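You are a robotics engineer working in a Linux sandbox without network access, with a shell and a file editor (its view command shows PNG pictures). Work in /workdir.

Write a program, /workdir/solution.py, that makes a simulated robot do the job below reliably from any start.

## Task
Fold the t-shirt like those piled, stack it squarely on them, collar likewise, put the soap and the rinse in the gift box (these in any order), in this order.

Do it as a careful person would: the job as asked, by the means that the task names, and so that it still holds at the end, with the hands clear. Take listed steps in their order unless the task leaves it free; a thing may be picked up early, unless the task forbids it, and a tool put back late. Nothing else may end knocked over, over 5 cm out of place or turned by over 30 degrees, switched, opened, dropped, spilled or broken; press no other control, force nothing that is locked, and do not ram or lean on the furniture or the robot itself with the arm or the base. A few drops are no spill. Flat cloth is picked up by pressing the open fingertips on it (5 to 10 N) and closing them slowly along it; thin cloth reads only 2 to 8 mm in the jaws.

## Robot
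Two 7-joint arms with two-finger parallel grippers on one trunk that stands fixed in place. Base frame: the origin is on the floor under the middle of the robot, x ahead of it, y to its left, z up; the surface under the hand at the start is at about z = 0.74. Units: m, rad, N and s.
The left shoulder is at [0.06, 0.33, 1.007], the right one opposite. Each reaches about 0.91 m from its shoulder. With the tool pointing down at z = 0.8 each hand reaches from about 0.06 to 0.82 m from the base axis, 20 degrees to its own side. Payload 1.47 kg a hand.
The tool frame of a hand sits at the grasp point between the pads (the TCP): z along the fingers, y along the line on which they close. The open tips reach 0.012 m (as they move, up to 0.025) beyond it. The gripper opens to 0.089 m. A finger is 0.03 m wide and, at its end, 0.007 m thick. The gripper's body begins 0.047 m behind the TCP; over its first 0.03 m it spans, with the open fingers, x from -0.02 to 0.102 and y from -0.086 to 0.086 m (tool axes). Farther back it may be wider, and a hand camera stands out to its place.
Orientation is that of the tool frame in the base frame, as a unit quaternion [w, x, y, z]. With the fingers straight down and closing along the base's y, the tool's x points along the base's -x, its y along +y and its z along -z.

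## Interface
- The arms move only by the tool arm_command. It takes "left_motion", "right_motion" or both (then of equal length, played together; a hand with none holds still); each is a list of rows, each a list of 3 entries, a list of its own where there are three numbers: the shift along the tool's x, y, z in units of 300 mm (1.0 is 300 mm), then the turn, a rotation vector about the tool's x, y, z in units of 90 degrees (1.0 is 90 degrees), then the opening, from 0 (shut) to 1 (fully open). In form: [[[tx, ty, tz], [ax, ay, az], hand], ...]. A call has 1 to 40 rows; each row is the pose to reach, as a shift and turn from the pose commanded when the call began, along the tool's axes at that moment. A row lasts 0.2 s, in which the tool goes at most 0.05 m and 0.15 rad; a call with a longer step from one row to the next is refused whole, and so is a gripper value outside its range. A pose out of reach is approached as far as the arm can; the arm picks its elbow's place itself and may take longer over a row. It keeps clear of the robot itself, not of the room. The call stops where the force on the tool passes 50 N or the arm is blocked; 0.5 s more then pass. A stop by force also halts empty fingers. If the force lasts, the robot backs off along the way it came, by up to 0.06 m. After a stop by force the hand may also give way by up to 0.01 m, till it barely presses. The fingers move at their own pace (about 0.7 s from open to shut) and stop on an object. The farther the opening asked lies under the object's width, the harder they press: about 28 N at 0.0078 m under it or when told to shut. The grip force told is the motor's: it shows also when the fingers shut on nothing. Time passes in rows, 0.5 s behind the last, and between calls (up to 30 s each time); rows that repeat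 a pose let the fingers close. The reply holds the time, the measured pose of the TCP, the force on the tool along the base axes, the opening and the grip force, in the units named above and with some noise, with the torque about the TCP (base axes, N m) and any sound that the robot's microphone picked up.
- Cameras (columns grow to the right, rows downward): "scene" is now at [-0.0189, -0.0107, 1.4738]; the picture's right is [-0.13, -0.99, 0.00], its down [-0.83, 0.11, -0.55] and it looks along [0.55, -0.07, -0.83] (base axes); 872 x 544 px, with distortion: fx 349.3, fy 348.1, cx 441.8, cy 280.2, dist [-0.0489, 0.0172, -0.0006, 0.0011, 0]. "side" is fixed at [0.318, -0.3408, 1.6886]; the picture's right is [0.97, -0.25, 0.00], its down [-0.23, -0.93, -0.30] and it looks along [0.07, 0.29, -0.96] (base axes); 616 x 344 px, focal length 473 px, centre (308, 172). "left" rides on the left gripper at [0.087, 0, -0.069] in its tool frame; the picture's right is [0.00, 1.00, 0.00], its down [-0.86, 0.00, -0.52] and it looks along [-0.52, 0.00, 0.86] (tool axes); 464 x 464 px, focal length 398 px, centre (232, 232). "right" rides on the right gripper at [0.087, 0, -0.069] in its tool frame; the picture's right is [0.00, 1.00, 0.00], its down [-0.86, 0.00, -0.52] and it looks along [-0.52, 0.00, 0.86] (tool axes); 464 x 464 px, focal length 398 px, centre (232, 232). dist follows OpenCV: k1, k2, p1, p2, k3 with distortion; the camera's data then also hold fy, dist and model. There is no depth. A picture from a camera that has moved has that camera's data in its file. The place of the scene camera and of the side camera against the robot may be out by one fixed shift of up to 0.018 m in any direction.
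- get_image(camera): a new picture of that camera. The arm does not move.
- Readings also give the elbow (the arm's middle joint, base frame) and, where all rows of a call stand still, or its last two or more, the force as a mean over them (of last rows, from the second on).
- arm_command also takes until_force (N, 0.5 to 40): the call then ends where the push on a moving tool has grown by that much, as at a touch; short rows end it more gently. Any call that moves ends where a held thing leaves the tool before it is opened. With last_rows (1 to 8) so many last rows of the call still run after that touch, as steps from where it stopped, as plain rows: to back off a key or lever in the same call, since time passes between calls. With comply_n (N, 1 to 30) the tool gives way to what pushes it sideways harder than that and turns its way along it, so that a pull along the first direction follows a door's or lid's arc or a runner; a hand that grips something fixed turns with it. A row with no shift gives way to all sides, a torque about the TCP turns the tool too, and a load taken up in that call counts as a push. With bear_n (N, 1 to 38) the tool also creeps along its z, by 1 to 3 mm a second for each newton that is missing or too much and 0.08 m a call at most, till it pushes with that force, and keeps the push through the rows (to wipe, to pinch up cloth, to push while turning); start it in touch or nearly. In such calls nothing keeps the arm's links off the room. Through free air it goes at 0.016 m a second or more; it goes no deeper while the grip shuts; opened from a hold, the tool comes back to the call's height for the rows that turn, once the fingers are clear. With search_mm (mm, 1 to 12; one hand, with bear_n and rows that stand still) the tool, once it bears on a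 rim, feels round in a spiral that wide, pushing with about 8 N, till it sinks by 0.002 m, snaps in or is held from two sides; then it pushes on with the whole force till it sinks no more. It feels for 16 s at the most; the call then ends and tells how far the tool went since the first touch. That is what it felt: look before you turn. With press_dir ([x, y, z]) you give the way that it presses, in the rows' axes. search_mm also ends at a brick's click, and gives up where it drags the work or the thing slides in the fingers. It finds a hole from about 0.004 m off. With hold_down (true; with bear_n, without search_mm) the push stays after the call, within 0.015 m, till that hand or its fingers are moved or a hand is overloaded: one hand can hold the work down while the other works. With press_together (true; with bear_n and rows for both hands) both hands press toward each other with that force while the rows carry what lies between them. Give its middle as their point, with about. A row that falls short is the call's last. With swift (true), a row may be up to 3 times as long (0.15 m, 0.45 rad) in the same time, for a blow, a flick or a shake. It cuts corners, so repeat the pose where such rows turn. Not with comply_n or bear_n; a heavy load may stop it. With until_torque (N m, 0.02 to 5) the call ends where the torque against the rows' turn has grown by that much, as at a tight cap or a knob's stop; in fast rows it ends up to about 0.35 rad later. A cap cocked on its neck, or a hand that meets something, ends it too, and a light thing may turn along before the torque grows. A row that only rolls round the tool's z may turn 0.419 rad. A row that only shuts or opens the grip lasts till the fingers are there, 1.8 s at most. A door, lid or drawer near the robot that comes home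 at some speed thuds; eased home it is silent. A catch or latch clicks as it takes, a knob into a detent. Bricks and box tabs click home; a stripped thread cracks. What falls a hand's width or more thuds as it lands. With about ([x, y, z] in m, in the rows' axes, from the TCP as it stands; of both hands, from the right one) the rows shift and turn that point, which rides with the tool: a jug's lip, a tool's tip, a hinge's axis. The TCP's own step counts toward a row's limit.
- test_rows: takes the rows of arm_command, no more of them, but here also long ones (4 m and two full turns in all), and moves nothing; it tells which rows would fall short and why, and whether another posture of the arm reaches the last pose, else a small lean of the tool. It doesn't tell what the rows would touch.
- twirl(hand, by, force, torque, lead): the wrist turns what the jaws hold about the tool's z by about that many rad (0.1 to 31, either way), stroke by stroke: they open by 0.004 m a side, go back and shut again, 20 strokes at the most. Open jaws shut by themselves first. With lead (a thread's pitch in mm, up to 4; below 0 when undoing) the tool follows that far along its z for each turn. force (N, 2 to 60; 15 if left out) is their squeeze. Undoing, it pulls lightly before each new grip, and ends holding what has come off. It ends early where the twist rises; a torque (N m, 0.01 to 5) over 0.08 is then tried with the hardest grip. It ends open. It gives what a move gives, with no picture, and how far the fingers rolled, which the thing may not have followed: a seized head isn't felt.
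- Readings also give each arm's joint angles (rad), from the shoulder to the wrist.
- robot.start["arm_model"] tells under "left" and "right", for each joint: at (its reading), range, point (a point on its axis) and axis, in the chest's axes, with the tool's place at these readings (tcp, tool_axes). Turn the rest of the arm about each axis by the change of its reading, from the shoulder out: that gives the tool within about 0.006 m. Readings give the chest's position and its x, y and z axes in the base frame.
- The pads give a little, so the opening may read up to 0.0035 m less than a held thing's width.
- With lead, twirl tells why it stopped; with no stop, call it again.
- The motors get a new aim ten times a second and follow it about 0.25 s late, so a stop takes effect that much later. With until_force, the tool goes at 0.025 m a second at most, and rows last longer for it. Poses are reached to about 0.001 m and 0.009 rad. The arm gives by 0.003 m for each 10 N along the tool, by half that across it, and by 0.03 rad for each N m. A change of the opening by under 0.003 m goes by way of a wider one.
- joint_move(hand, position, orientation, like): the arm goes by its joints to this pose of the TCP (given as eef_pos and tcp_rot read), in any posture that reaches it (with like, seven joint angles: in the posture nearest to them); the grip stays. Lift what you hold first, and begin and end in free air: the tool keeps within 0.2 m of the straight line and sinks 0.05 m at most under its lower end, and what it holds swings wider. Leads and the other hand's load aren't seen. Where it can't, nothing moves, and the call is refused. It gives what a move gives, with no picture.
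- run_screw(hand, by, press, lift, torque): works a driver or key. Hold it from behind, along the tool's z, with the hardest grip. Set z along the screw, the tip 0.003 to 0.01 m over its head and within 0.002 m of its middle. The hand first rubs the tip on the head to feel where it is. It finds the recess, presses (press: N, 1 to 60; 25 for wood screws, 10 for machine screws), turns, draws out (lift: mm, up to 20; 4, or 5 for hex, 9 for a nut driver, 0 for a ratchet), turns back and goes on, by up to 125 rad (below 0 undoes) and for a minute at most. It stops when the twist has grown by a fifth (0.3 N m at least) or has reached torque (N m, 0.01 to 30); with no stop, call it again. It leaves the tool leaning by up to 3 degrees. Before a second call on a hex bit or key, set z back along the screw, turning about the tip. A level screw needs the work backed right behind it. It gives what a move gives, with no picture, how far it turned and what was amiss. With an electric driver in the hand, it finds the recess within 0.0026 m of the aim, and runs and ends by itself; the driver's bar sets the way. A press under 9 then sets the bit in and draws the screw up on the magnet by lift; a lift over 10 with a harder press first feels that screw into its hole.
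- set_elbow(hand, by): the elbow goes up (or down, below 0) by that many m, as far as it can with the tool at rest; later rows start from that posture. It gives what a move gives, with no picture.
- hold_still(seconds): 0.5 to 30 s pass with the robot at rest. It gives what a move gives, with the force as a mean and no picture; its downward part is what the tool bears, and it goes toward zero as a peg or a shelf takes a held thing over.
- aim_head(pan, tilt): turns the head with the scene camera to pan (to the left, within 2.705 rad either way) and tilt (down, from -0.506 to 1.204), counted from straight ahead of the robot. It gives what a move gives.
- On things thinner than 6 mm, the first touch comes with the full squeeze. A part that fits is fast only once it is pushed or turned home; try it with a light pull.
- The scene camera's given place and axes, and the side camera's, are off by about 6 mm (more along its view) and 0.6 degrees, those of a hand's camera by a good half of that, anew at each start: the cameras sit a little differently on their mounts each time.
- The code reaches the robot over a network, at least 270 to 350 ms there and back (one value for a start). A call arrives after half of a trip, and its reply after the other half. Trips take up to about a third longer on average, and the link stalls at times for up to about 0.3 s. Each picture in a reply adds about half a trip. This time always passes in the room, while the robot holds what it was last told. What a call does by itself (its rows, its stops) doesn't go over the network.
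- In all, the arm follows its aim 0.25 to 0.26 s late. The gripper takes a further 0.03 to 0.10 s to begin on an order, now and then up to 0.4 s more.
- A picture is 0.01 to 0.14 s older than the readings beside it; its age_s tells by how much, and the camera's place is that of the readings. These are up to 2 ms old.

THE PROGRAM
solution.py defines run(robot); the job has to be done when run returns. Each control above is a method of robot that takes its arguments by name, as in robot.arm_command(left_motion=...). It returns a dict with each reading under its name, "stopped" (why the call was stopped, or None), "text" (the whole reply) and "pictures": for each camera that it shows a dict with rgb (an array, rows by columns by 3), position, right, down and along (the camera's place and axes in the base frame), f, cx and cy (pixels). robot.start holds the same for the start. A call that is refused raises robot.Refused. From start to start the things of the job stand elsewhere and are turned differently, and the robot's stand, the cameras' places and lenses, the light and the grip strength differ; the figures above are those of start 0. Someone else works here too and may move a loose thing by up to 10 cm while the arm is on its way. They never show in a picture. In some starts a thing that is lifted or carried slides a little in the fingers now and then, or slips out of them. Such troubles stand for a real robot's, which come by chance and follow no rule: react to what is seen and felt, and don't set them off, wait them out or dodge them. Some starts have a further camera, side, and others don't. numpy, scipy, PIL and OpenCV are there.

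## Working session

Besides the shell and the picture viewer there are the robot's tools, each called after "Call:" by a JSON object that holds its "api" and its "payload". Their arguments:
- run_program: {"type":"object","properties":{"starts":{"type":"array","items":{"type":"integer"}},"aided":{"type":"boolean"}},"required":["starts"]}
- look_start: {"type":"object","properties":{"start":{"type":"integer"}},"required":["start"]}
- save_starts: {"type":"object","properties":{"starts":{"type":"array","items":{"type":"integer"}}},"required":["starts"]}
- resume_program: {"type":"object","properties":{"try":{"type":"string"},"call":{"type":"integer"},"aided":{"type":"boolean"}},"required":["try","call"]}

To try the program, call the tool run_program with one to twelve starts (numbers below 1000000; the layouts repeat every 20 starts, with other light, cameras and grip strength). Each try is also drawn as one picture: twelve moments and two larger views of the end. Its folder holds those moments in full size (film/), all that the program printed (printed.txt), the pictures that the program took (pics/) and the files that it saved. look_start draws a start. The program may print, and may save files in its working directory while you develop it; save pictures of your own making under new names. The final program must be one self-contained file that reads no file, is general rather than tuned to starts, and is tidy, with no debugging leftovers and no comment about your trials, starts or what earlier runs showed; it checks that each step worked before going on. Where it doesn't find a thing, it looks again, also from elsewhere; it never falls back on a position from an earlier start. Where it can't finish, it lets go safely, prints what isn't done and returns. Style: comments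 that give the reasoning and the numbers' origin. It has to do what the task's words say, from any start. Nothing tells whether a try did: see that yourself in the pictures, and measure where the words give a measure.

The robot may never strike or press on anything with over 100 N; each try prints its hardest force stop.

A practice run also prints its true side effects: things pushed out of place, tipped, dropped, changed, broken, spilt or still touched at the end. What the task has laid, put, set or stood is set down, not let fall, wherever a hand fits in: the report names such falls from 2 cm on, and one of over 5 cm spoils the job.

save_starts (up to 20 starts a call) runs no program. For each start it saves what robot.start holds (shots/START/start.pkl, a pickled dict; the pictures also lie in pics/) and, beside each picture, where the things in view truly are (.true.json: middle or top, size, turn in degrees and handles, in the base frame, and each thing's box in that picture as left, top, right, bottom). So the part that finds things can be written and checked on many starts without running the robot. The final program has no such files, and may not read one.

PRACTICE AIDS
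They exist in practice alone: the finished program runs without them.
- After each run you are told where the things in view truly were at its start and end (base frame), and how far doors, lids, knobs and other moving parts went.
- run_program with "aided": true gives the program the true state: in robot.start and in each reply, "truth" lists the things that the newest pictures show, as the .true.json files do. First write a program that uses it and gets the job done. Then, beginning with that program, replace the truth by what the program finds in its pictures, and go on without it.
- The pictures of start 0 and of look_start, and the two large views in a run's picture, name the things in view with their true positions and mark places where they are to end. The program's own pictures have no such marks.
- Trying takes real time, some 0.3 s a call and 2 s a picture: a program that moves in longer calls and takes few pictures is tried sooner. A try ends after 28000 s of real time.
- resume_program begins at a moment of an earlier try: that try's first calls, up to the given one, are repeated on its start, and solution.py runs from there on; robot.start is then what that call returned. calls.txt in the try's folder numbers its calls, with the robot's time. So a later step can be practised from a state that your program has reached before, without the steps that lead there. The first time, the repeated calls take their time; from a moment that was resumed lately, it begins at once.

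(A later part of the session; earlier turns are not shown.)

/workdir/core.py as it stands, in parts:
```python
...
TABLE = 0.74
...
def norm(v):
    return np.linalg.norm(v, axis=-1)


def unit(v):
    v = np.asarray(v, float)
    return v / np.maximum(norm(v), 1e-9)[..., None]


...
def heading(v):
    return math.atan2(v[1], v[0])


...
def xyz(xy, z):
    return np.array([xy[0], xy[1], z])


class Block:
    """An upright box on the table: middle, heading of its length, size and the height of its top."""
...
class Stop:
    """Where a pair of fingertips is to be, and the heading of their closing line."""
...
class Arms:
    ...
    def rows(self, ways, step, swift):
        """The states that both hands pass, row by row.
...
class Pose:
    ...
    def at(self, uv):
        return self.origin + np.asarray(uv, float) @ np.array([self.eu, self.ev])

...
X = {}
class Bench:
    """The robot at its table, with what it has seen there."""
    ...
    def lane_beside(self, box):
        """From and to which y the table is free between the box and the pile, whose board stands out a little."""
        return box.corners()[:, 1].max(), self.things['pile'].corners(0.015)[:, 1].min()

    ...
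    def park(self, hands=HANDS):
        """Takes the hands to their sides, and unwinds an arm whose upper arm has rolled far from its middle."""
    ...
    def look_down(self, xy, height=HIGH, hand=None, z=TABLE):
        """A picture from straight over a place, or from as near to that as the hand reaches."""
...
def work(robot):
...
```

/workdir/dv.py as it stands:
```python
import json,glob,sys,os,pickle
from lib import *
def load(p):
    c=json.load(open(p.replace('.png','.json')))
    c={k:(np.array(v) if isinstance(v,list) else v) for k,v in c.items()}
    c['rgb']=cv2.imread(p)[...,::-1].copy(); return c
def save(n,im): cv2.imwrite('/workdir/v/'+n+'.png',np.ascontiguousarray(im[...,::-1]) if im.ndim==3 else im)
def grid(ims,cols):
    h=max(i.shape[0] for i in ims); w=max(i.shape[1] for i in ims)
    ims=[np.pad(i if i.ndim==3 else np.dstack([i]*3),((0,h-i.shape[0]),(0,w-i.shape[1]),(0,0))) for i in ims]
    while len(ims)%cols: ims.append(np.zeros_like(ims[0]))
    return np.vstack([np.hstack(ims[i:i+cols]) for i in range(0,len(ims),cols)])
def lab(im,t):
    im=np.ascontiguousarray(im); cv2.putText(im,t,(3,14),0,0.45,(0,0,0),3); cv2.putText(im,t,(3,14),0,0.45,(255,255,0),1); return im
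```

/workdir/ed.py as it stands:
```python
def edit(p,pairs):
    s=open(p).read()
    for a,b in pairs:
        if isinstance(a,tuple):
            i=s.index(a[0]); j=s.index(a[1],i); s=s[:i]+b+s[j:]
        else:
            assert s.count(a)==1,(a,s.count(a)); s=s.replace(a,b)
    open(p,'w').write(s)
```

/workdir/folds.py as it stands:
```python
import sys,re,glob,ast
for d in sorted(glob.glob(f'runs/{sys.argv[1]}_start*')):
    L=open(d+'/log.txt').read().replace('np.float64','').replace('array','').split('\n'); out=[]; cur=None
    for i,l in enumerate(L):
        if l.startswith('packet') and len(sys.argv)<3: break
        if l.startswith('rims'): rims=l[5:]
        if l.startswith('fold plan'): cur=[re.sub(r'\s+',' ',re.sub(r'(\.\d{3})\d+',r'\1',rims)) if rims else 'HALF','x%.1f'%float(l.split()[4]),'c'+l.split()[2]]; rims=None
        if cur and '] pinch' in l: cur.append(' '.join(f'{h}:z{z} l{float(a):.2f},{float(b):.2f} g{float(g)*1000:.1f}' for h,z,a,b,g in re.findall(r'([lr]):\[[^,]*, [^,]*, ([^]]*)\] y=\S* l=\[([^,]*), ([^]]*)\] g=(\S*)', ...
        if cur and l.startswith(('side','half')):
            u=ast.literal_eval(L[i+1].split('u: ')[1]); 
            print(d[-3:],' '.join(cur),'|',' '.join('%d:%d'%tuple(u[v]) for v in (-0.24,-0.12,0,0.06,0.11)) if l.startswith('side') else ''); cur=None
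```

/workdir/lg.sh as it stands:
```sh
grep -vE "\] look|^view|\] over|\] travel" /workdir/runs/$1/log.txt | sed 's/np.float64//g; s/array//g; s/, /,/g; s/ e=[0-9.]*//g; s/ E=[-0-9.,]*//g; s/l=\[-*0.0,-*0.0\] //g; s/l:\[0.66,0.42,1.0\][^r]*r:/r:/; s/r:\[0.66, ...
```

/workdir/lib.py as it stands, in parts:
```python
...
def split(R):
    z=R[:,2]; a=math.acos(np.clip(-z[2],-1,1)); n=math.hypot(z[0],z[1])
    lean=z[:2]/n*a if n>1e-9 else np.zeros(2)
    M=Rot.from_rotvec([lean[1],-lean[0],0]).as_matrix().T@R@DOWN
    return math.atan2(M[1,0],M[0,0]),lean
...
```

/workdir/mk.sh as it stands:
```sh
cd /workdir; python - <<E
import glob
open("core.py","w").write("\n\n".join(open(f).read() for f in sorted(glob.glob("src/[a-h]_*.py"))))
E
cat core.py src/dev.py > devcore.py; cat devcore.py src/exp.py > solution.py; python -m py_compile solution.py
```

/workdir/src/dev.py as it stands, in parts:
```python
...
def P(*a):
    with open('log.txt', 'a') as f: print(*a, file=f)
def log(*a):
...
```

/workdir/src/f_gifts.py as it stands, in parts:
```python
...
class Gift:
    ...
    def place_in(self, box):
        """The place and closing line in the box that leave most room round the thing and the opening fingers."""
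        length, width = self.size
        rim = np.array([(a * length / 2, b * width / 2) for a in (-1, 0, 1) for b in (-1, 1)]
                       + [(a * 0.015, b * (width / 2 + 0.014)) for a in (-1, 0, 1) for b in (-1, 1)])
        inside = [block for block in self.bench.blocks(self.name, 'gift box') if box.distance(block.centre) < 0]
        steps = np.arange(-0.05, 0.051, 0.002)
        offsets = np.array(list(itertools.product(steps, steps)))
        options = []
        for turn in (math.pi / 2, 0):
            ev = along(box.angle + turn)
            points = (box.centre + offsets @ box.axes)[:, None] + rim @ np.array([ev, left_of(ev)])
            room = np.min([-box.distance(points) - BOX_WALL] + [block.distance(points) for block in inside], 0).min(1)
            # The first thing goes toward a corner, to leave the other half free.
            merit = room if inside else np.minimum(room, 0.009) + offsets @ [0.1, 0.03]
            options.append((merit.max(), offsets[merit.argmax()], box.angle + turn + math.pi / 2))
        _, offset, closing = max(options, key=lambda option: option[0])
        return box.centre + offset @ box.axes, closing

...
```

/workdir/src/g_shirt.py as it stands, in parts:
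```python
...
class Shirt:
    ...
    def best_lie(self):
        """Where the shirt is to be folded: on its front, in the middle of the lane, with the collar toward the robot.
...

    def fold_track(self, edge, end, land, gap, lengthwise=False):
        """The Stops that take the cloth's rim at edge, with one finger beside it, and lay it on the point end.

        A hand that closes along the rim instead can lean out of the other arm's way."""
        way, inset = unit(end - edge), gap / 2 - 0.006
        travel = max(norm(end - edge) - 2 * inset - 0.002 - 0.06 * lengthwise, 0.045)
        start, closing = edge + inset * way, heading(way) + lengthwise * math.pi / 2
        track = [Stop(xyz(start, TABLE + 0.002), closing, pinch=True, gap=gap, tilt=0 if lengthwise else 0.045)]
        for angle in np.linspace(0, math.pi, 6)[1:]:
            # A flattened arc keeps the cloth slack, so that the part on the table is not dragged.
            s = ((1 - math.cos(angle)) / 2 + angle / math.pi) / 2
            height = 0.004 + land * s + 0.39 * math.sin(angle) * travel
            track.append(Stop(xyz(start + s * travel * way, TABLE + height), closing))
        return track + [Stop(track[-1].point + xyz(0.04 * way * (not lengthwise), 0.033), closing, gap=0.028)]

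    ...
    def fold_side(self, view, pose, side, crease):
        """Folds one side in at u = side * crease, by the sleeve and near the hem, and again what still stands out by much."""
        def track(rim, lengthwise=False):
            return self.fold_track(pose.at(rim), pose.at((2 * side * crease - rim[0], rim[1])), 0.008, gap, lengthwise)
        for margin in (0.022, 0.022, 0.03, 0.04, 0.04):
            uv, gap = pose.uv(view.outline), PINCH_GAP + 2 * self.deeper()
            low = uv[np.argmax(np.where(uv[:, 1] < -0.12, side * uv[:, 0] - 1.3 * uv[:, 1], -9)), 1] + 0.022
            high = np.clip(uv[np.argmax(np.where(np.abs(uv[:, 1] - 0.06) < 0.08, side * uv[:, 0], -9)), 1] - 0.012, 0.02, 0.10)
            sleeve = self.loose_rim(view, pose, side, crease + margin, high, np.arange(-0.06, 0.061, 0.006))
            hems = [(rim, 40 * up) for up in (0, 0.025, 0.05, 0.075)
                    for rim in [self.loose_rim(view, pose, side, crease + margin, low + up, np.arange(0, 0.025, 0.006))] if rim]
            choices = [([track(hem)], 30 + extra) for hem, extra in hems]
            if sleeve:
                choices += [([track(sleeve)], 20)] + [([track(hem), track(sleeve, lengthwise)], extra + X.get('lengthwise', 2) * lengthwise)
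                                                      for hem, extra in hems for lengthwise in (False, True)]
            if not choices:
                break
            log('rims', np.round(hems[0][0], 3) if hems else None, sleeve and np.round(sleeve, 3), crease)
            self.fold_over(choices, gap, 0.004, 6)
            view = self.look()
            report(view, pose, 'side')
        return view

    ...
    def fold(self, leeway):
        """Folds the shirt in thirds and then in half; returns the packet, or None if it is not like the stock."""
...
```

View /workdir/v/a.png

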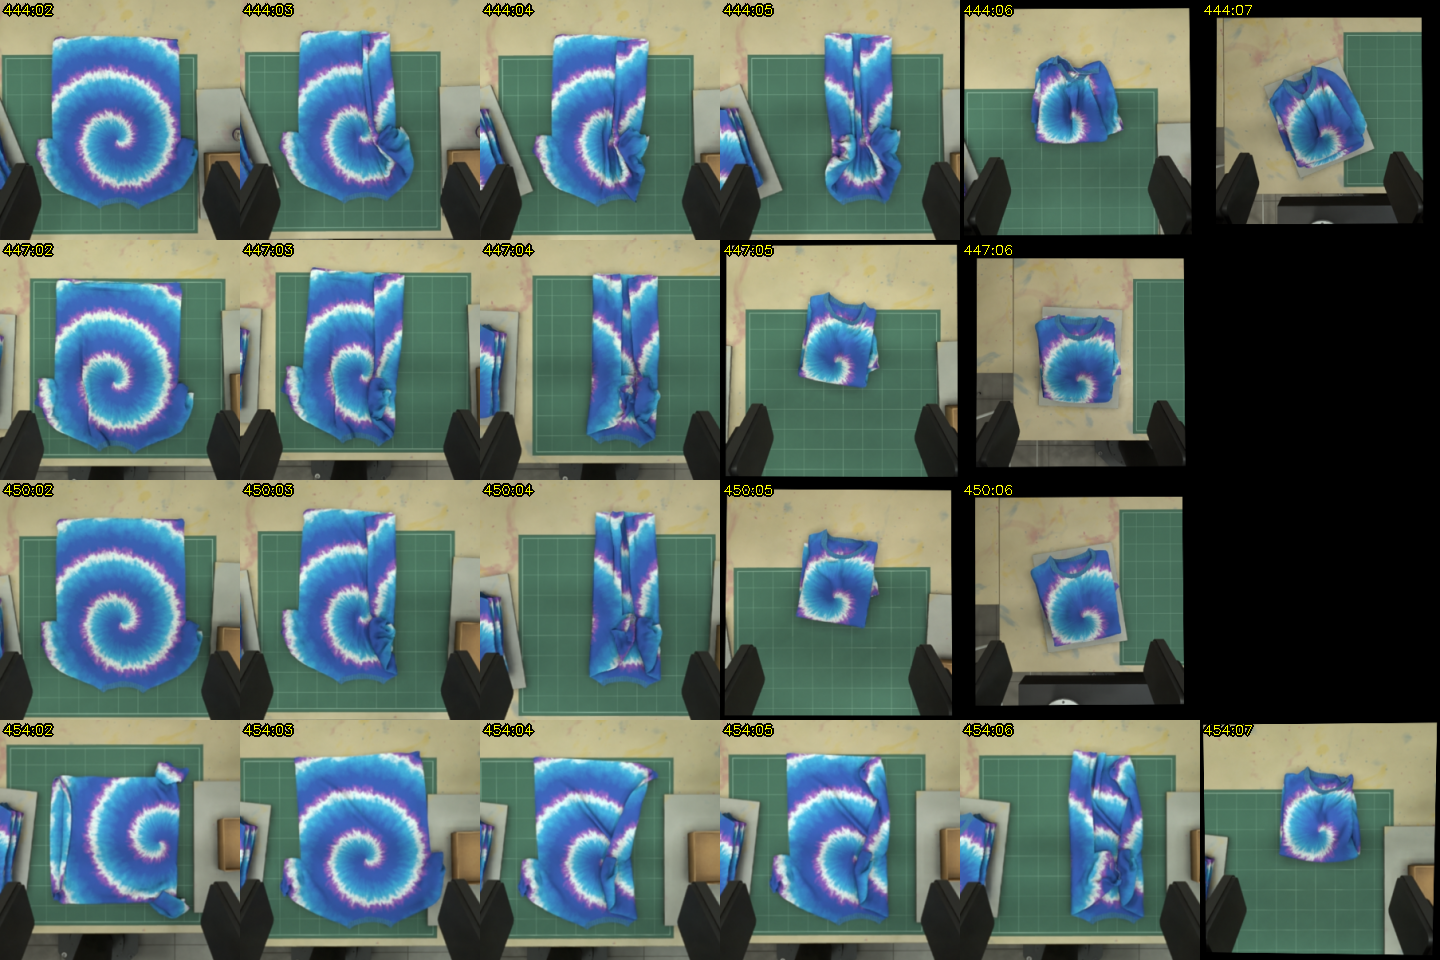

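```bash
cd /workdir; sh lg.sh 021_start454 170 | grep -E "box|berth|located|soap|rinse|feel|carry " | grep -v "l:\[" | tail -52
```

```text
[t=84.3] soap  r:[0.683,-0.353,0.753] y=1.74 g=0.0399 F=[-0.6,-0.3,1.0]
[t=88.1] carry  r:[0.529,-0.583,0.782] y=1.74 g=0.0399 F=[0.7,-0.1,-0.4]
[t=91.7] feel STOP SHORT r:[0.529,-0.583,0.745] y=1.74 g=0.0399 F=[0.6,0.6,0.4]
[t=93.7] soap  r:[0.529,-0.583,0.745] y=1.74 g=0.0498 F=[-0.5,0.8,0.1]
[t=95.6] soap  r:[0.529,-0.583,0.88] y=1.74 g=0.0498 F=[0.5,0.1,-0.8]
located soap Block([0.5314,-0.5839],99.7,[0.062,0.04],0.770)
located gift box Block([0.5253,-0.3223],91.1,[0.147,0.122],0.784)
[t=106.9] box  r:[0.466,-0.323,0.796] y=1.59 g=0.0293 F=[1.0,-0.3,0.4]
[t=109.2] box  r:[0.466,-0.323,0.762] y=1.59 g=0.0293 F=[1.6,-0.1,-0.2]
[t=110.6] box  r:[0.466,-0.323,0.762] y=1.59 g=0.0027 F=[-0.1,1.4,0.3]
[t=113.2] box  r:[0.466,-0.444,0.782] y=1.59 g=0.0027 F=[0.0,0.6,-0.8]
[t=116.2] box STOP SHORT r:[0.465,-0.445,0.762] y=1.59 g=0.0027 F=[0.2,0.4,0.5]
[t=117.4] box  r:[0.465,-0.445,0.762] y=1.59 g=0.0202 F=[-1.1,-0.1,-0.4]
[t=118.9] box  r:[0.465,-0.445,0.88] y=1.59 g=0.0202 F=[1.0,-0.4,0.7]
located gift box Block([0.5268,-0.4423],91.2,[0.148,0.123],0.784)
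carry plan 2.35 ('left','right') (0.03,0,0)
located gift box Block([0.5268,-0.4421],91.4,[0.148,0.123],0.784)
[t=434.1] box  r:[0.467,-0.444,0.796] y=1.60 g=0.0295 F=[1.1,0.3,0.3]
[t=436.4] box  r:[0.467,-0.444,0.762] y=1.60 g=0.0295 F=[-0.2,0.7,-0.3]
[t=437.8] box  r:[0.467,-0.444,0.762] y=1.60 g=0.0024 F=[-0.3,0.5,0.3]
[t=440.2] box  r:[0.465,-0.324,0.782] y=1.60 g=0.0024 F=[0.1,0.3,-1.9]
[t=443.1] box STOP SHORT r:[0.466,-0.325,0.764] y=1.60 l=[0.0,-0.01] g=0.0024 F=[-0.1,0.2,-0.5]
[t=444.4] box  r:[0.466,-0.325,0.764] y=1.60 l=[0.0,-0.01] g=0.0201 F=[0.4,0.1,-1.2]
[t=445.8] box  r:[0.466,-0.325,0.88] y=1.60 l=[0.0,-0.01] g=0.0201 F=[-0.4,-0.5,0.1]
located gift box Block([0.5285,-0.3228],91.8,[0.147,0.122],0.784)
located gift box Block([0.5285,-0.3223],91.6,[0.147,0.122],0.784)
located rinse Block([0.3934,-0.5114],0.0,[0.036,0.036],0.822)
located soap Block([0.5304,-0.5839],99.7,[0.062,0.04],0.770)
[t=469.6] soap  r:[0.53,-0.584,0.778] y=1.74 g=0.0620 F=[0.8,-0.1,-0.4]
[t=474.2] feel STOP r:[0.531,-0.585,0.736] y=1.74 g=0.0620 F=[-0.4,-0.1,-0.2]
[t=475.3] soap  r:[0.531,-0.585,0.745] y=1.74 g=0.0620 F=[0.0,0.1,0.0]
[t=477.0] soap  r:[0.531,-0.585,0.745] y=1.74 g=0.0401 F=[-0.6,-0.6,1.1]
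[t=483.4] carry  r:[0.514,-0.293,0.806] y=4.74 g=0.0401 F=[-0.2,-0.6,-0.5]
box stays 1773 1.0
[t=488.1] feel STOP SHORT r:[0.513,-0.293,0.757] y=4.74 g=0.0401 F=[1.2,0.0,0.6]
[t=489.8] soap  r:[0.513,-0.293,0.757] y=4.74 g=0.0501 F=[0.3,0.5,0.2]
[t=491.6] soap  r:[0.513,-0.293,0.88] y=4.74 g=0.0501 F=[-0.7,-0.1,-0.5]
located gift box Block([0.5345,-0.3123],90.0,[0.144,0.124],0.784)
located rinse Block([0.3929,-0.5109],0.0,[0.036,0.036],0.822)
located soap Block([0.5316,-0.2747],89.4,[0.062,0.04],0.770)
[t=508.1] rinse  r:[0.393,-0.511,0.83] y=2.75 g=0.0586 F=[0.0,0.1,-0.6]
[t=511.7] feel  r:[0.393,-0.511,0.768] y=2.75 g=0.0586 F=[-0.4,0.7,-0.3]
[t=512.8] rinse  r:[0.393,-0.511,0.768] y=2.75 g=0.0586 F=[0.4,1.1,0.6]
[t=514.7] rinse  r:[0.393,-0.511,0.768] y=2.75 g=0.0359 F=[-0.2,0.4,-0.5]
[t=518.2] carry  r:[0.542,-0.344,0.83] y=1.57 g=0.0359 F=[1.1,-0.4,-2.0]
box stays 2065 1.0
[t=522.9] feel STOP SHORT r:[0.543,-0.345,0.781] y=1.57 g=0.0359 F=[0.8,-0.2,1.4]
[t=524.1] rinse  r:[0.543,-0.345,0.781] y=1.57 g=0.0457 F=[0.7,0.5,0.1]
[t=525.8] rinse  r:[0.543,-0.345,0.88] y=1.57 g=0.0457 F=[0.2,-0.1,-0.4]
located gift box Block([0.5315,-0.2933],90.0,[0.142,0.122],0.784)
located rinse Block([0.5387,-0.3177],0.0,[0.036,0.036],0.822)
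located soap Block([0.5306,-0.2497],89.4,[0.062,0.04],0.770)
```

```bash
cd /workdir; cat > at.py <<'E'
# at.py RUN_startN word : call number just before the look that precedes the first log line starting with word
import sys,re
d='runs/'+sys.argv[1]; t=None; last=None
for l in open(d+'/log.txt'):
    m=re.search(r't=([0-9.]+)\] (\w*)',l)
    if m and m[2]!='travel': t=float(m[1])
    if l.startswith(sys.argv[2]): break
best=min((abs(float(l.split()[1])-t),int(l.split()[0])) for l in open(d+'/calls.txt') if l[0].isdigit())
print(sys.argv[1],best[1],t)
E
for s in 444 447 450 456 442 454; do python at.py 021_start$s flat; done
cat >> src/dev.py <<'E'
def restore(robot, src, upto='flat'):
    import re
    b = Bench(robot); B = lambda c, a, s, t: Block(c, math.radians(a), s, t)
    for l in open(f'/workdir/runs/{src}_start{N}/log.txt'):
        if l.startswith(upto): break
        if l.startswith('survey'): b.edge = float(l.split()[1]); b.things = eval(l[l.index('{'):], dict(Block=B))
        if l.startswith('located'): b.things[l[8:l.index(' Block')]] = eval(l[l.index('Block'):], dict(Block=B))
    b.lane = b.lane_beside(b.things['gift box'])
    s = Shirt(b); s.spot = s.best_lie().at((0, -0.05))
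    return b, s
E
python - <<'E'
from ed import edit
edit('src/g_shirt.py',[("0.06 * lengthwise, 0.045)","X.get('short', 0.06) * lengthwise, 0.045)"),
("for margin in (0.022, 0.022, 0.03, 0.04, 0.04):","for turn, margin in enumerate((0.022, 0.022, 0.03, 0.04, 0.04)):"),
("choices = [([track(hem)], 30 + extra) for hem, extra in hems]","choices = [([track(hem)], (15 if X.get('hemfirst') and turn == 0 else 30) + extra) for hem, extra in hems]"),
("extra + X.get('lengthwise', 2) * lengthwise)","extra + X.get('lengthwise', (2, 2))[side > 0] * lengthwise)")])
E
cat > src/exp.py <<'E'
def run(robot):
    b, s = restore(robot, '021')
    X.update(eval(open('/workdir/x.txt').read()))
    P('X', X)
    s.fold(1)
E
sh mk.sh; echo "dict(lengthwise=(99,2), hemfirst=1)" > x.txt
```

```text
021_start444 91 200.4
021_start447 65 147.4
021_start450 79 180.8
021_start456 65 150.9
021_start442 81 186.1
021_start454 108 264.0
```

Call:
{"api": "resume_program", "payload": {"try": "021_start444", "call": 91, "aided": true}}

```text
start 444: the program ran to its end; ended at 302 s after 39 calls; force stops 0; side effects: none; picture: runs/022_start444/film.png
truly, at the start (base frame, m): tie-dyed t-shirt middle [0.461, 0.034, 0.772], its own corners (two of the hem, then the upper outer ends) [[0.382, 0.03, 0.741], [0.454, 0.038, 0.741], [0.51, -0.064, 0.741], [0.406, 0.111, 0.741]], the middle of its top edge [0.545, 0.012, 0.745], 20% lying open; soap middle [0.454, -0.135, 0.752], turned 34.0 degrees; gift box top [0.355, -0.31, 0.753], turned -88.0 degrees; rinse middle [0.472, -0.336, 0.785], turned -168.0 degrees; bandana middle [0.586, -0.46, 0.765], its own corners [[0.565, -0.48, 0.741], [0.492, -0.407, 0.747], [0.572, -0.509, 0.765], [0.708, -0.466, 0.741]], 17%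 lying open; gift box middle [0.355, -0.31, 0.766], turned -88.0 degrees; gift board middle [0.425, -0.308, 0.744], turned -88.0 degrees; folded stock shirt middle [0.421, 0.338, 0.801], turned -68.0 degrees; folded stock shirt middle [0.422, 0.332, 0.78], turned -67.0 degrees; folded stock shirt middle [0.43, 0.339, 0.759], turned -70.0 degrees; market board middle [0.425, 0.338, 0.744], turned -68.0 degrees
truly, at the end (base frame, m): tie-dyed t-shirt middle [0.652, -0.021, 0.755], its own corners (two of the hem, then the upper outer ends) [[0.738, 0.007, 0.751], [0.726, -0.078, 0.749], [0.652, -0.067, 0.752], [0.644, 0.029, 0.749]], the middle of its top edge [0.767, -0.013, 0.742], 24% lying open; soap middle [0.358, -0.441, 0.752], turned 34.0 degrees; gift box top [0.358, -0.294, 0.753], turned -87.0 degrees; rinse middle [0.476, -0.316, 0.785], turned -167.0 degrees; bandana middle [0.586, -0.46, 0.765], its own corners [[0.565, -0.48, 0.741], [0.492, -0.407, 0.747], [0.572, -0.509, 0.765], [0.708, -0.466, 0.741]], 17% lying open; gift board middle [0.428, -0.291, 0.744], turned -87.0 degrees; gift box middle [0.358, -0.294, 0.766], turned -87.0 degrees
```

Call:
{"api": "resume_program", "payload": {"try": "021_start450", "call": 79, "aided": true}}

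```text
start 450: the program ran to its end; ended at 293 s after 40 calls; force stops 0; side effects: none; picture: runs/023_start450/film.png
truly, at the start (base frame, m): tie-dyed t-shirt middle [0.461, -0.066, 0.772], its own corners (two of the hem, then the upper outer ends) [[0.382, -0.07, 0.741], [0.454, -0.062, 0.741], [0.51, -0.164, 0.741], [0.406, 0.011, 0.741]], the middle of its top edge [0.545, -0.088, 0.745], 20% lying open; soap middle [0.458, -0.242, 0.752], turned 67.0 degrees; gift box top [0.372, -0.39, 0.753], turned -93.0 degrees; rinse middle [0.489, -0.342, 0.785], turned -112.0 degrees; gift box middle [0.372, -0.39, 0.766], turned -93.0 degrees; gift board middle [0.442, -0.394, 0.744], turned -93.0 degrees; bandana middle [0.586, -0.56, 0.765], its own corners [[0.565, -0.58, 0.741], [0.492, -0.507, 0.747], [0.572, -0.609, 0.765], [0.708, -0.566, 0.741]], 17% lying open; folded stock shirt middle [0.414, 0.282, 0.801], turned -81.0 degrees; folded stock shirt middle [0.414, 0.276, 0.78], turned -80.0 degrees; folded stock shirt middle [0.425, 0.288, 0.759], turned -82.0 degrees; market board middle [0.418, 0.282, 0.744], turned -81.0 degrees
truly, at the end (base frame, m): tie-dyed t-shirt middle [0.631, -0.099, 0.755], its own corners (two of the hem, then the upper outer ends) [[0.714, -0.083, 0.751], [0.714, -0.109, 0.754], [0.629, -0.108, 0.76], [0.65, -0.017, 0.754]], the middle of its top edge [0.732, -0.124, 0.761], 24% lying open; soap middle [0.257, -0.578, 0.752], turned 68.0 degrees; gift box top [0.372, -0.39, 0.753], turned -93.0 degrees; rinse middle [0.377, -0.523, 0.776], turned -112.0 degrees; bandana middle [0.586, -0.56, 0.765], its own corners [[0.565, -0.58, 0.741], [0.492, -0.507, 0.747], [0.572, -0.609, 0.765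], [0.708, -0.566, 0.741]], 17% lying open; gift board middle [0.442, -0.394, 0.744], turned -93.0 degrees; gift box middle [0.372, -0.39, 0.766], turned -93.0 degrees
```

Call:
{"api": "resume_program", "payload": {"try": "021_start442", "call": 81, "aided": true}}

```text
start 442: the program ran to its end; ended at 317 s after 50 calls; force stops 0; side effects: none; picture: runs/024_start442/film.png
truly, at the start (base frame, m): tie-dyed t-shirt middle [0.555, -0.084, 0.772], its own corners (two of the hem, then the upper outer ends) [[0.634, -0.08, 0.741], [0.562, -0.088, 0.741], [0.506, 0.014, 0.741], [0.61, -0.161, 0.741]], the middle of its top edge [0.471, -0.062, 0.745], 21% lying open; soap middle [0.631, -0.292, 0.758], turned 132.0 degrees; gift box top [0.43, -0.394, 0.753], turned -89.0 degrees; rinse middle [0.665, -0.432, 0.785], turned -140.0 degrees; gift box middle [0.43, -0.394, 0.766], turned -89.0 degrees; gift board middle [0.5, -0.392, 0.744], turned -89.0 degrees; folded stock shirt middle [0.525, 0.205, 0.801], turned -87.0 degrees; folded stock shirt middle [0.524, 0.199, 0.78], turned -86.0 degrees; folded stock shirt middle [0.536, 0.206, 0.759], turned -89.0 degrees; market board middle [0.529, 0.204, 0.744], turned -87.0 degrees
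truly, at the end (base frame, m): tie-dyed t-shirt middle [0.729, -0.167, 0.754], its own corners (two of the hem, then the upper outer ends) [[0.812, -0.181, 0.756], [0.79, -0.172, 0.751], [0.741, -0.16, 0.767], [0.766, -0.07, 0.745]], the middle of its top edge [0.798, -0.179, 0.782], 25% lying open; soap middle [0.436, -0.574, 0.752], turned 135.0 degrees; gift box top [0.43, -0.449, 0.753], turned -90.0 degrees; rinse middle [0.665, -0.432, 0.785], turned -140.0 degrees; bandana middle [0.686, -0.56, 0.765], its own corners [[0.665, -0.58, 0.741], [0.592, -0.507, 0.747], [0.672, -0.609, 0.765], [0.808, -0.566, 0.741]], 17% lying open; gift board middle [0.5, -0.392, 0.744], turned -89.0 degrees; gift box middle [0.43, -0.449, 0.766], turned -90.0 degrees
```

```bash
cd /workdir; cat > sh2.py <<'E'
import sys
from dv import *
S=int(sys.argv[1]); rows=[]
for d in sys.argv[2:]:
    d=glob.glob(f'runs/{d}_*')[0] if '_' not in d else 'runs/'+d
    fs=sorted(glob.glob(d+'/view*.png'))
    rows.append([lab(cv2.resize(cv2.imread(f)[40:-40,40:-40,::-1],(S,S),interpolation=cv2.INTER_AREA),d[5:8]+'/'+d[-3:]+':'+f[-6:-4]) for f in fs])
n=max(map(len,rows)); z=np.zeros((S,S,3),np.uint8)
save('a',grid([im for r in rows for im in r+[z]*(n-len(r))],n))
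E
python sh2.py 250 022 023 024; for r in 022 023 024; do python folds.py $r | cut -c1-170; grep -h ^packet runs/${r}_*/log.txt; done; sh lg.sh 022_start444 150 | grep -E "^\[" | head -14
```

```text
444 [-0.161 -0.229] [-0.197 0.002] 0.094 x2.0 c10.42 l:z747 l0.36,0.05 g3.8 r:z755 l0.36,0.06 g3.6 | -74:146 -75:149 -85:196 -87:181 -92:150
444 [ 0.155 -0.228] [0.216 0.023] 0.099 x0.0 c2.28 l:z744 l-0.06,-0.05 g2.7 r:z747 l0.37,-0.03 g2.4 | -73:85 -69:83 -76:81 -75:85 -76:87
444 HALF x0.0 c0.57 l:z744 l0.06,-0.06 g6.2 r:z744 l0.05,0.06 g6.7 | 
packet Block([0.6659, -0.0234],1.8,[0.229, 0.168],0.758) Pose([0.6105, -0.0241],3.6,-1,misfit 0.126) stray 0.008424600555532513
450 [-0.159 -0.239] [-0.198 0.02 ] 0.094 x0.0 c5.44 l:z749 l0.36,0.04 g4.8 r:z743 l0.06,0.05 g3.3 | -89:143 -91:151 -89:195 -89:191 -89:157
450 [ 0.155 -0.237] [0.202 0.037] 0.099 x0.0 c0.81 l:z744 l0.00,-0.04 g5.8 r:z745 l0.24,-0.05 g3.5 | -69:84 -87:79 -104:66 -110:63 -117:62
450 HALF x0.0 c1.56 l:z746 l0.06,-0.24 g4.0 r:z746 l0.06,-0.18 g4.0 | 
packet Block([0.6341, -0.1027],-3.4,[0.218, 0.171],0.758) Pose([0.5783, -0.1014],-2.6,-1,misfit 0.071) stray 0.011995570528089708
442 [-0.164 -0.235] [-0.199 0.043] 0.094 x15.0 c15.19 r:z744 l0.07,0.05 g3.4 | -92:136 -108:142 -189:215 -196:218 -145:131
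442 None [-0.204 0.02 ] 0.094 x20.0 c20.04 r:z752 l0.00,0.05 g3.4 | -92:136 -108:142 -107:215 -106:218 -101:131
442 [ 0.165 -0.241] [0.225 0.048] 0.095 x3.0 c4.47 l:z743 l0.00,-0.00 g3.5 r:z747 l0.36,-0.07 g3.6 | -73:75 -89:83 -94:85 -99:90 -97:88
442 HALF x0.0 c2.49 l:z744 l0.05,-0.00 g4.7 r:z744 l0.05,0.00 g7.5 | 
packet Block([0.738, -0.1768],349.1,[0.215, 0.187],0.758) Pose([0.6841, -0.1613],346.7,-1,misfit 0.082) stray 0.017082269402675876
[t=220.2] touch STOP l:[0.639,-0.167,0.756] y=3.16 l=[0.36,0.06] g=0.0396 F=[0.2,0.3,-0.1] r:[0.463,-0.212,0.755] y=3.17 l=[0.36,0.05] g=0.0397 F=[-0.
[t=223.4] pinch  l:[0.646,-0.167,0.747] y=3.16 l=[0.36,0.05] g=0.0038 F=[-0.1,1.9,6.8] r:[0.464,-0.212,0.755] y=3.17 l=[0.36,0.06] g=0.0036 F=[-0.1,-0
[t=226.7] fold  l:[0.641,-0.067,0.752] y=3.17 l=[-0.01,-0.15] g=0.0031 F=[-0.3,-1.5,3.8] r:[0.459,-0.034,0.752] y=3.17 l=[0.12,0.09] g=0.0036 F=[-0.2,
[t=229.4] sweep  l:[0.64,-0.027,0.785] y=3.17 l=[-0.0,-0.15] g=0.0286 F=[-0.1,0.1,-0.7] r:[0.458,0.006,0.785] y=3.17 l=[0.11,0.1] g=0.0275 F=[0.4,0.6,
[t=249.4] touch  l:[0.437,0.159,0.75] y=3.19 l=[-0.06,-0.05] g=0.0397 F=[0.1,0.0,0.4] r:[0.69,0.111,0.75] y=3.19 l=[0.36,-0.03] g=0.0395 F=[-0.1,-0.3,
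[t=251.7] pinch  l:[0.436,0.158,0.744] y=3.19 l=[-0.06,-0.05] g=0.0027 F=[0.6,-2.3,5.0] r:[0.699,0.112,0.747] y=3.19 l=[0.37,-0.03] g=0.0024 F=[-0.6,-
[t=254.9] fold  l:[0.446,-0.043,0.752] y=3.19 l=[0.08,-0.29] g=0.0027 F=[-0.1,1.4,8.0] r:[0.694,0.03,0.752] y=3.19 l=[0.13,0.07] g=0.0024 F=[1.2,-0.7,
[t=259.3] sweep  l:[0.448,-0.083,0.785] y=3.19 l=[0.07,-0.29] g=0.0278 F=[-0.6,-0.1,-0.1] r:[0.696,-0.01,0.785] y=3.19 l=[0.08,0.13] g=0.0278 F=[-0.4,
[t=278.2] touch  l:[0.334,0.019,0.753] y=4.77 l=[0.05,-0.06] g=0.0556 F=[-0.1,0.1,0.6] r:[0.33,-0.105,0.753] y=1.63 l=[0.04,0.06] g=0.0556 F=[0.1,0.4,
[t=285.1] pinch  l:[0.332,0.02,0.744] y=4.78 l=[0.06,-0.06] g=0.0062 F=[0.0,0.4,9.2] r:[0.334,-0.105,0.744] y=1.63 l=[0.05,0.06] g=0.0067 F=[1.2,-0.2,
[t=289.1] fold  l:[0.7,0.041,0.758] y=4.77 l=[0.09,-0.12] g=0.0048 F=[-2.0,-0.5,3.5] r:[0.716,-0.082,0.758] y=1.63 l=[0.15,-0.02] g=0.0063 F=[-1.8,0.6
[t=292.2] sweep  l:[0.74,0.044,0.791] y=4.77 l=[0.14,-0.06] g=0.0277 F=[0.0,-0.3,0.5] r:[0.756,-0.08,0.791] y=1.63 l=[0.19,0.23] g=0.0286 F=[-0.1,0.9,
```

View /workdir/v/a.png

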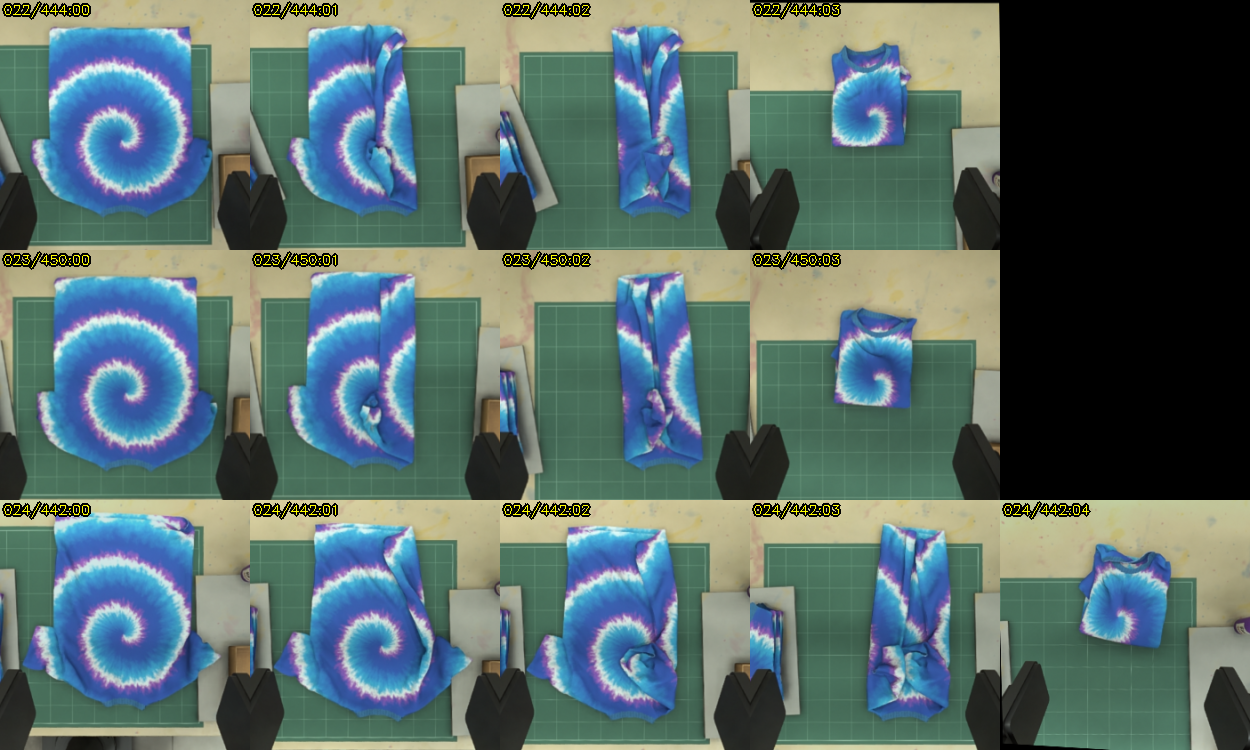

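```bash
cd /workdir; python - <<'E'
from ed import edit
edit('src/g_shirt.py',[
(("    def fold_track(self, edge, end, land, gap, lengthwise=False):","        for angle in np.linspace(0, math.pi, 6)[1:]:"),
'''    def fold_track(self, edge, end, land, gap):
        """The Stops that take the cloth's rim at edge, with one finger beside it, and lay it on the point end."""
        way, inset = unit(end - edge), gap / 2 - 0.006
        travel = max(norm(end - edge) - 2 * inset - 0.002, 0.045)
        start, closing = edge + inset * way, heading(way)
        track = [Stop(xyz(start, TABLE + 0.002), closing, pinch=True, gap=gap, tilt=0.045)]
'''),
("0.04 * way * (not lengthwise)","0.04 * way"),
("def track(rim, lengthwise=False):","def track(rim):"),("0.008, gap, lengthwise)","0.008, gap)"),
(("            choices = [([track(hem)], (15 if","            if not choices:"),
'''            # Where both hands do not fit, the hem goes first, since that leaves the sleeve lying flat for its own grip.
            choices = [([track(hem)], (30 if turn else 15) + extra) for hem, extra in hems]
            if sleeve:
                choices += [([track(sleeve)], 20)] + [([track(hem), track(sleeve)], extra) for hem, extra in hems]
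''')])
edit('src/f_gifts.py',[("""            # The first thing goes toward a corner, to leave the other half free.
            merit = room if inside else np.minimum(room, 0.009) + offsets @ [0.1, 0.03]""",
"""            # The first thing goes toward a corner, to leave the other half free. It takes the side away from the mat,
            # since a box that overhangs its board would tip and slide under a load at the other end.
            merit = room if inside else np.minimum(room, 0.009) - offsets @ np.copysign([0.1, 0.03], box.axes[:, 1])""")])
E
sed -n '/def fold_track/,/def fold_over/p;/def fold_side/,/def fold_half/p' src/g_shirt.py
cat > src/exp.py <<'E'
def run(robot):
    X.update(limit=3000)
    b = work(robot)
    if 'pile' in b.things:
        b.look_down(b.things['pile'].centre, 0.45)
        for t in robot.get_image(camera='left').get('truth', []):
            if 't-shirt' in t['name']: P('truth', t)
        b.park()
E
cp src/exp.py old/exp_full.py; sh mk.sh
```

```text
    def fold_track(self, edge, end, land, gap):
        """The Stops that take the cloth's rim at edge, with one finger beside it, and lay it on the point end."""
        way, inset = unit(end - edge), gap / 2 - 0.006
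        travel = max(norm(end - edge) - 2 * inset - 0.002, 0.045)
        start, closing = edge + inset * way, heading(way)
        track = [Stop(xyz(start, TABLE + 0.002), closing, pinch=True, gap=gap, tilt=0.045)]
        for angle in np.linspace(0, math.pi, 6)[1:]:
            # A flattened arc keeps the cloth slack, so that the part on the table is not dragged.
            s = ((1 - math.cos(angle)) / 2 + angle / math.pi) / 2
            height = 0.004 + land * s + 0.39 * math.sin(angle) * travel
            track.append(Stop(xyz(start + s * travel * way, TABLE + height), closing))
        return track + [Stop(track[-1].point + xyz(0.04 * way, 0.033), closing, gap=0.028)]

    def fold_over(self, choices, gap, thick, force):
    def fold_side(self, view, pose, side, crease):
        """Folds one side in at u = side * crease, by the sleeve and near the hem, and again what still stands out by much."""
        def track(rim):
            return self.fold_track(pose.at(rim), pose.at((2 * side * crease - rim[0], rim[1])), 0.008, gap)
        for turn, margin in enumerate((0.022, 0.022, 0.03, 0.04, 0.04)):
            uv, gap = pose.uv(view.outline), PINCH_GAP + 2 * self.deeper()
            low = uv[np.argmax(np.where(uv[:, 1] < -0.12, side * uv[:, 0] - 1.3 * uv[:, 1], -9)), 1] + 0.022
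            high = np.clip(uv[np.argmax(np.where(np.abs(uv[:, 1] - 0.06) < 0.08, side * uv[:, 0], -9)), 1] - 0.012, 0.02, 0.10)
            sleeve = self.loose_rim(view, pose, side, crease + margin, high, np.arange(-0.06, 0.061, 0.006))
            hems = [(rim, 40 * up) for up in (0, 0.025, 0.05, 0.075)
                    for rim in [self.loose_rim(view, pose, side, crease + margin, low + up, np.arange(0, 0.025, 0.006))] if rim]
            # Where both hands do not fit, the hem goes first, since that leaves the sleeve lying flat for its own grip.
            choices = [([track(hem)], (30 if turn else 15) + extra) for hem, extra in hems]
            if sleeve:
                choices += [([track(sleeve)], 20)] + [([track(hem), track(sleeve)], extra) for hem, extra in hems]
            if not choices:
                break
            log('rims', np.round(hems[0][0], 3) if hems else None, sleeve and np.round(sleeve, 3), crease)
            self.fold_over(choices, gap, 0.004, 6)
            view = self.look()
            report(view, pose, 'side')
        return view

    def fold_half(self, view, pose):
```

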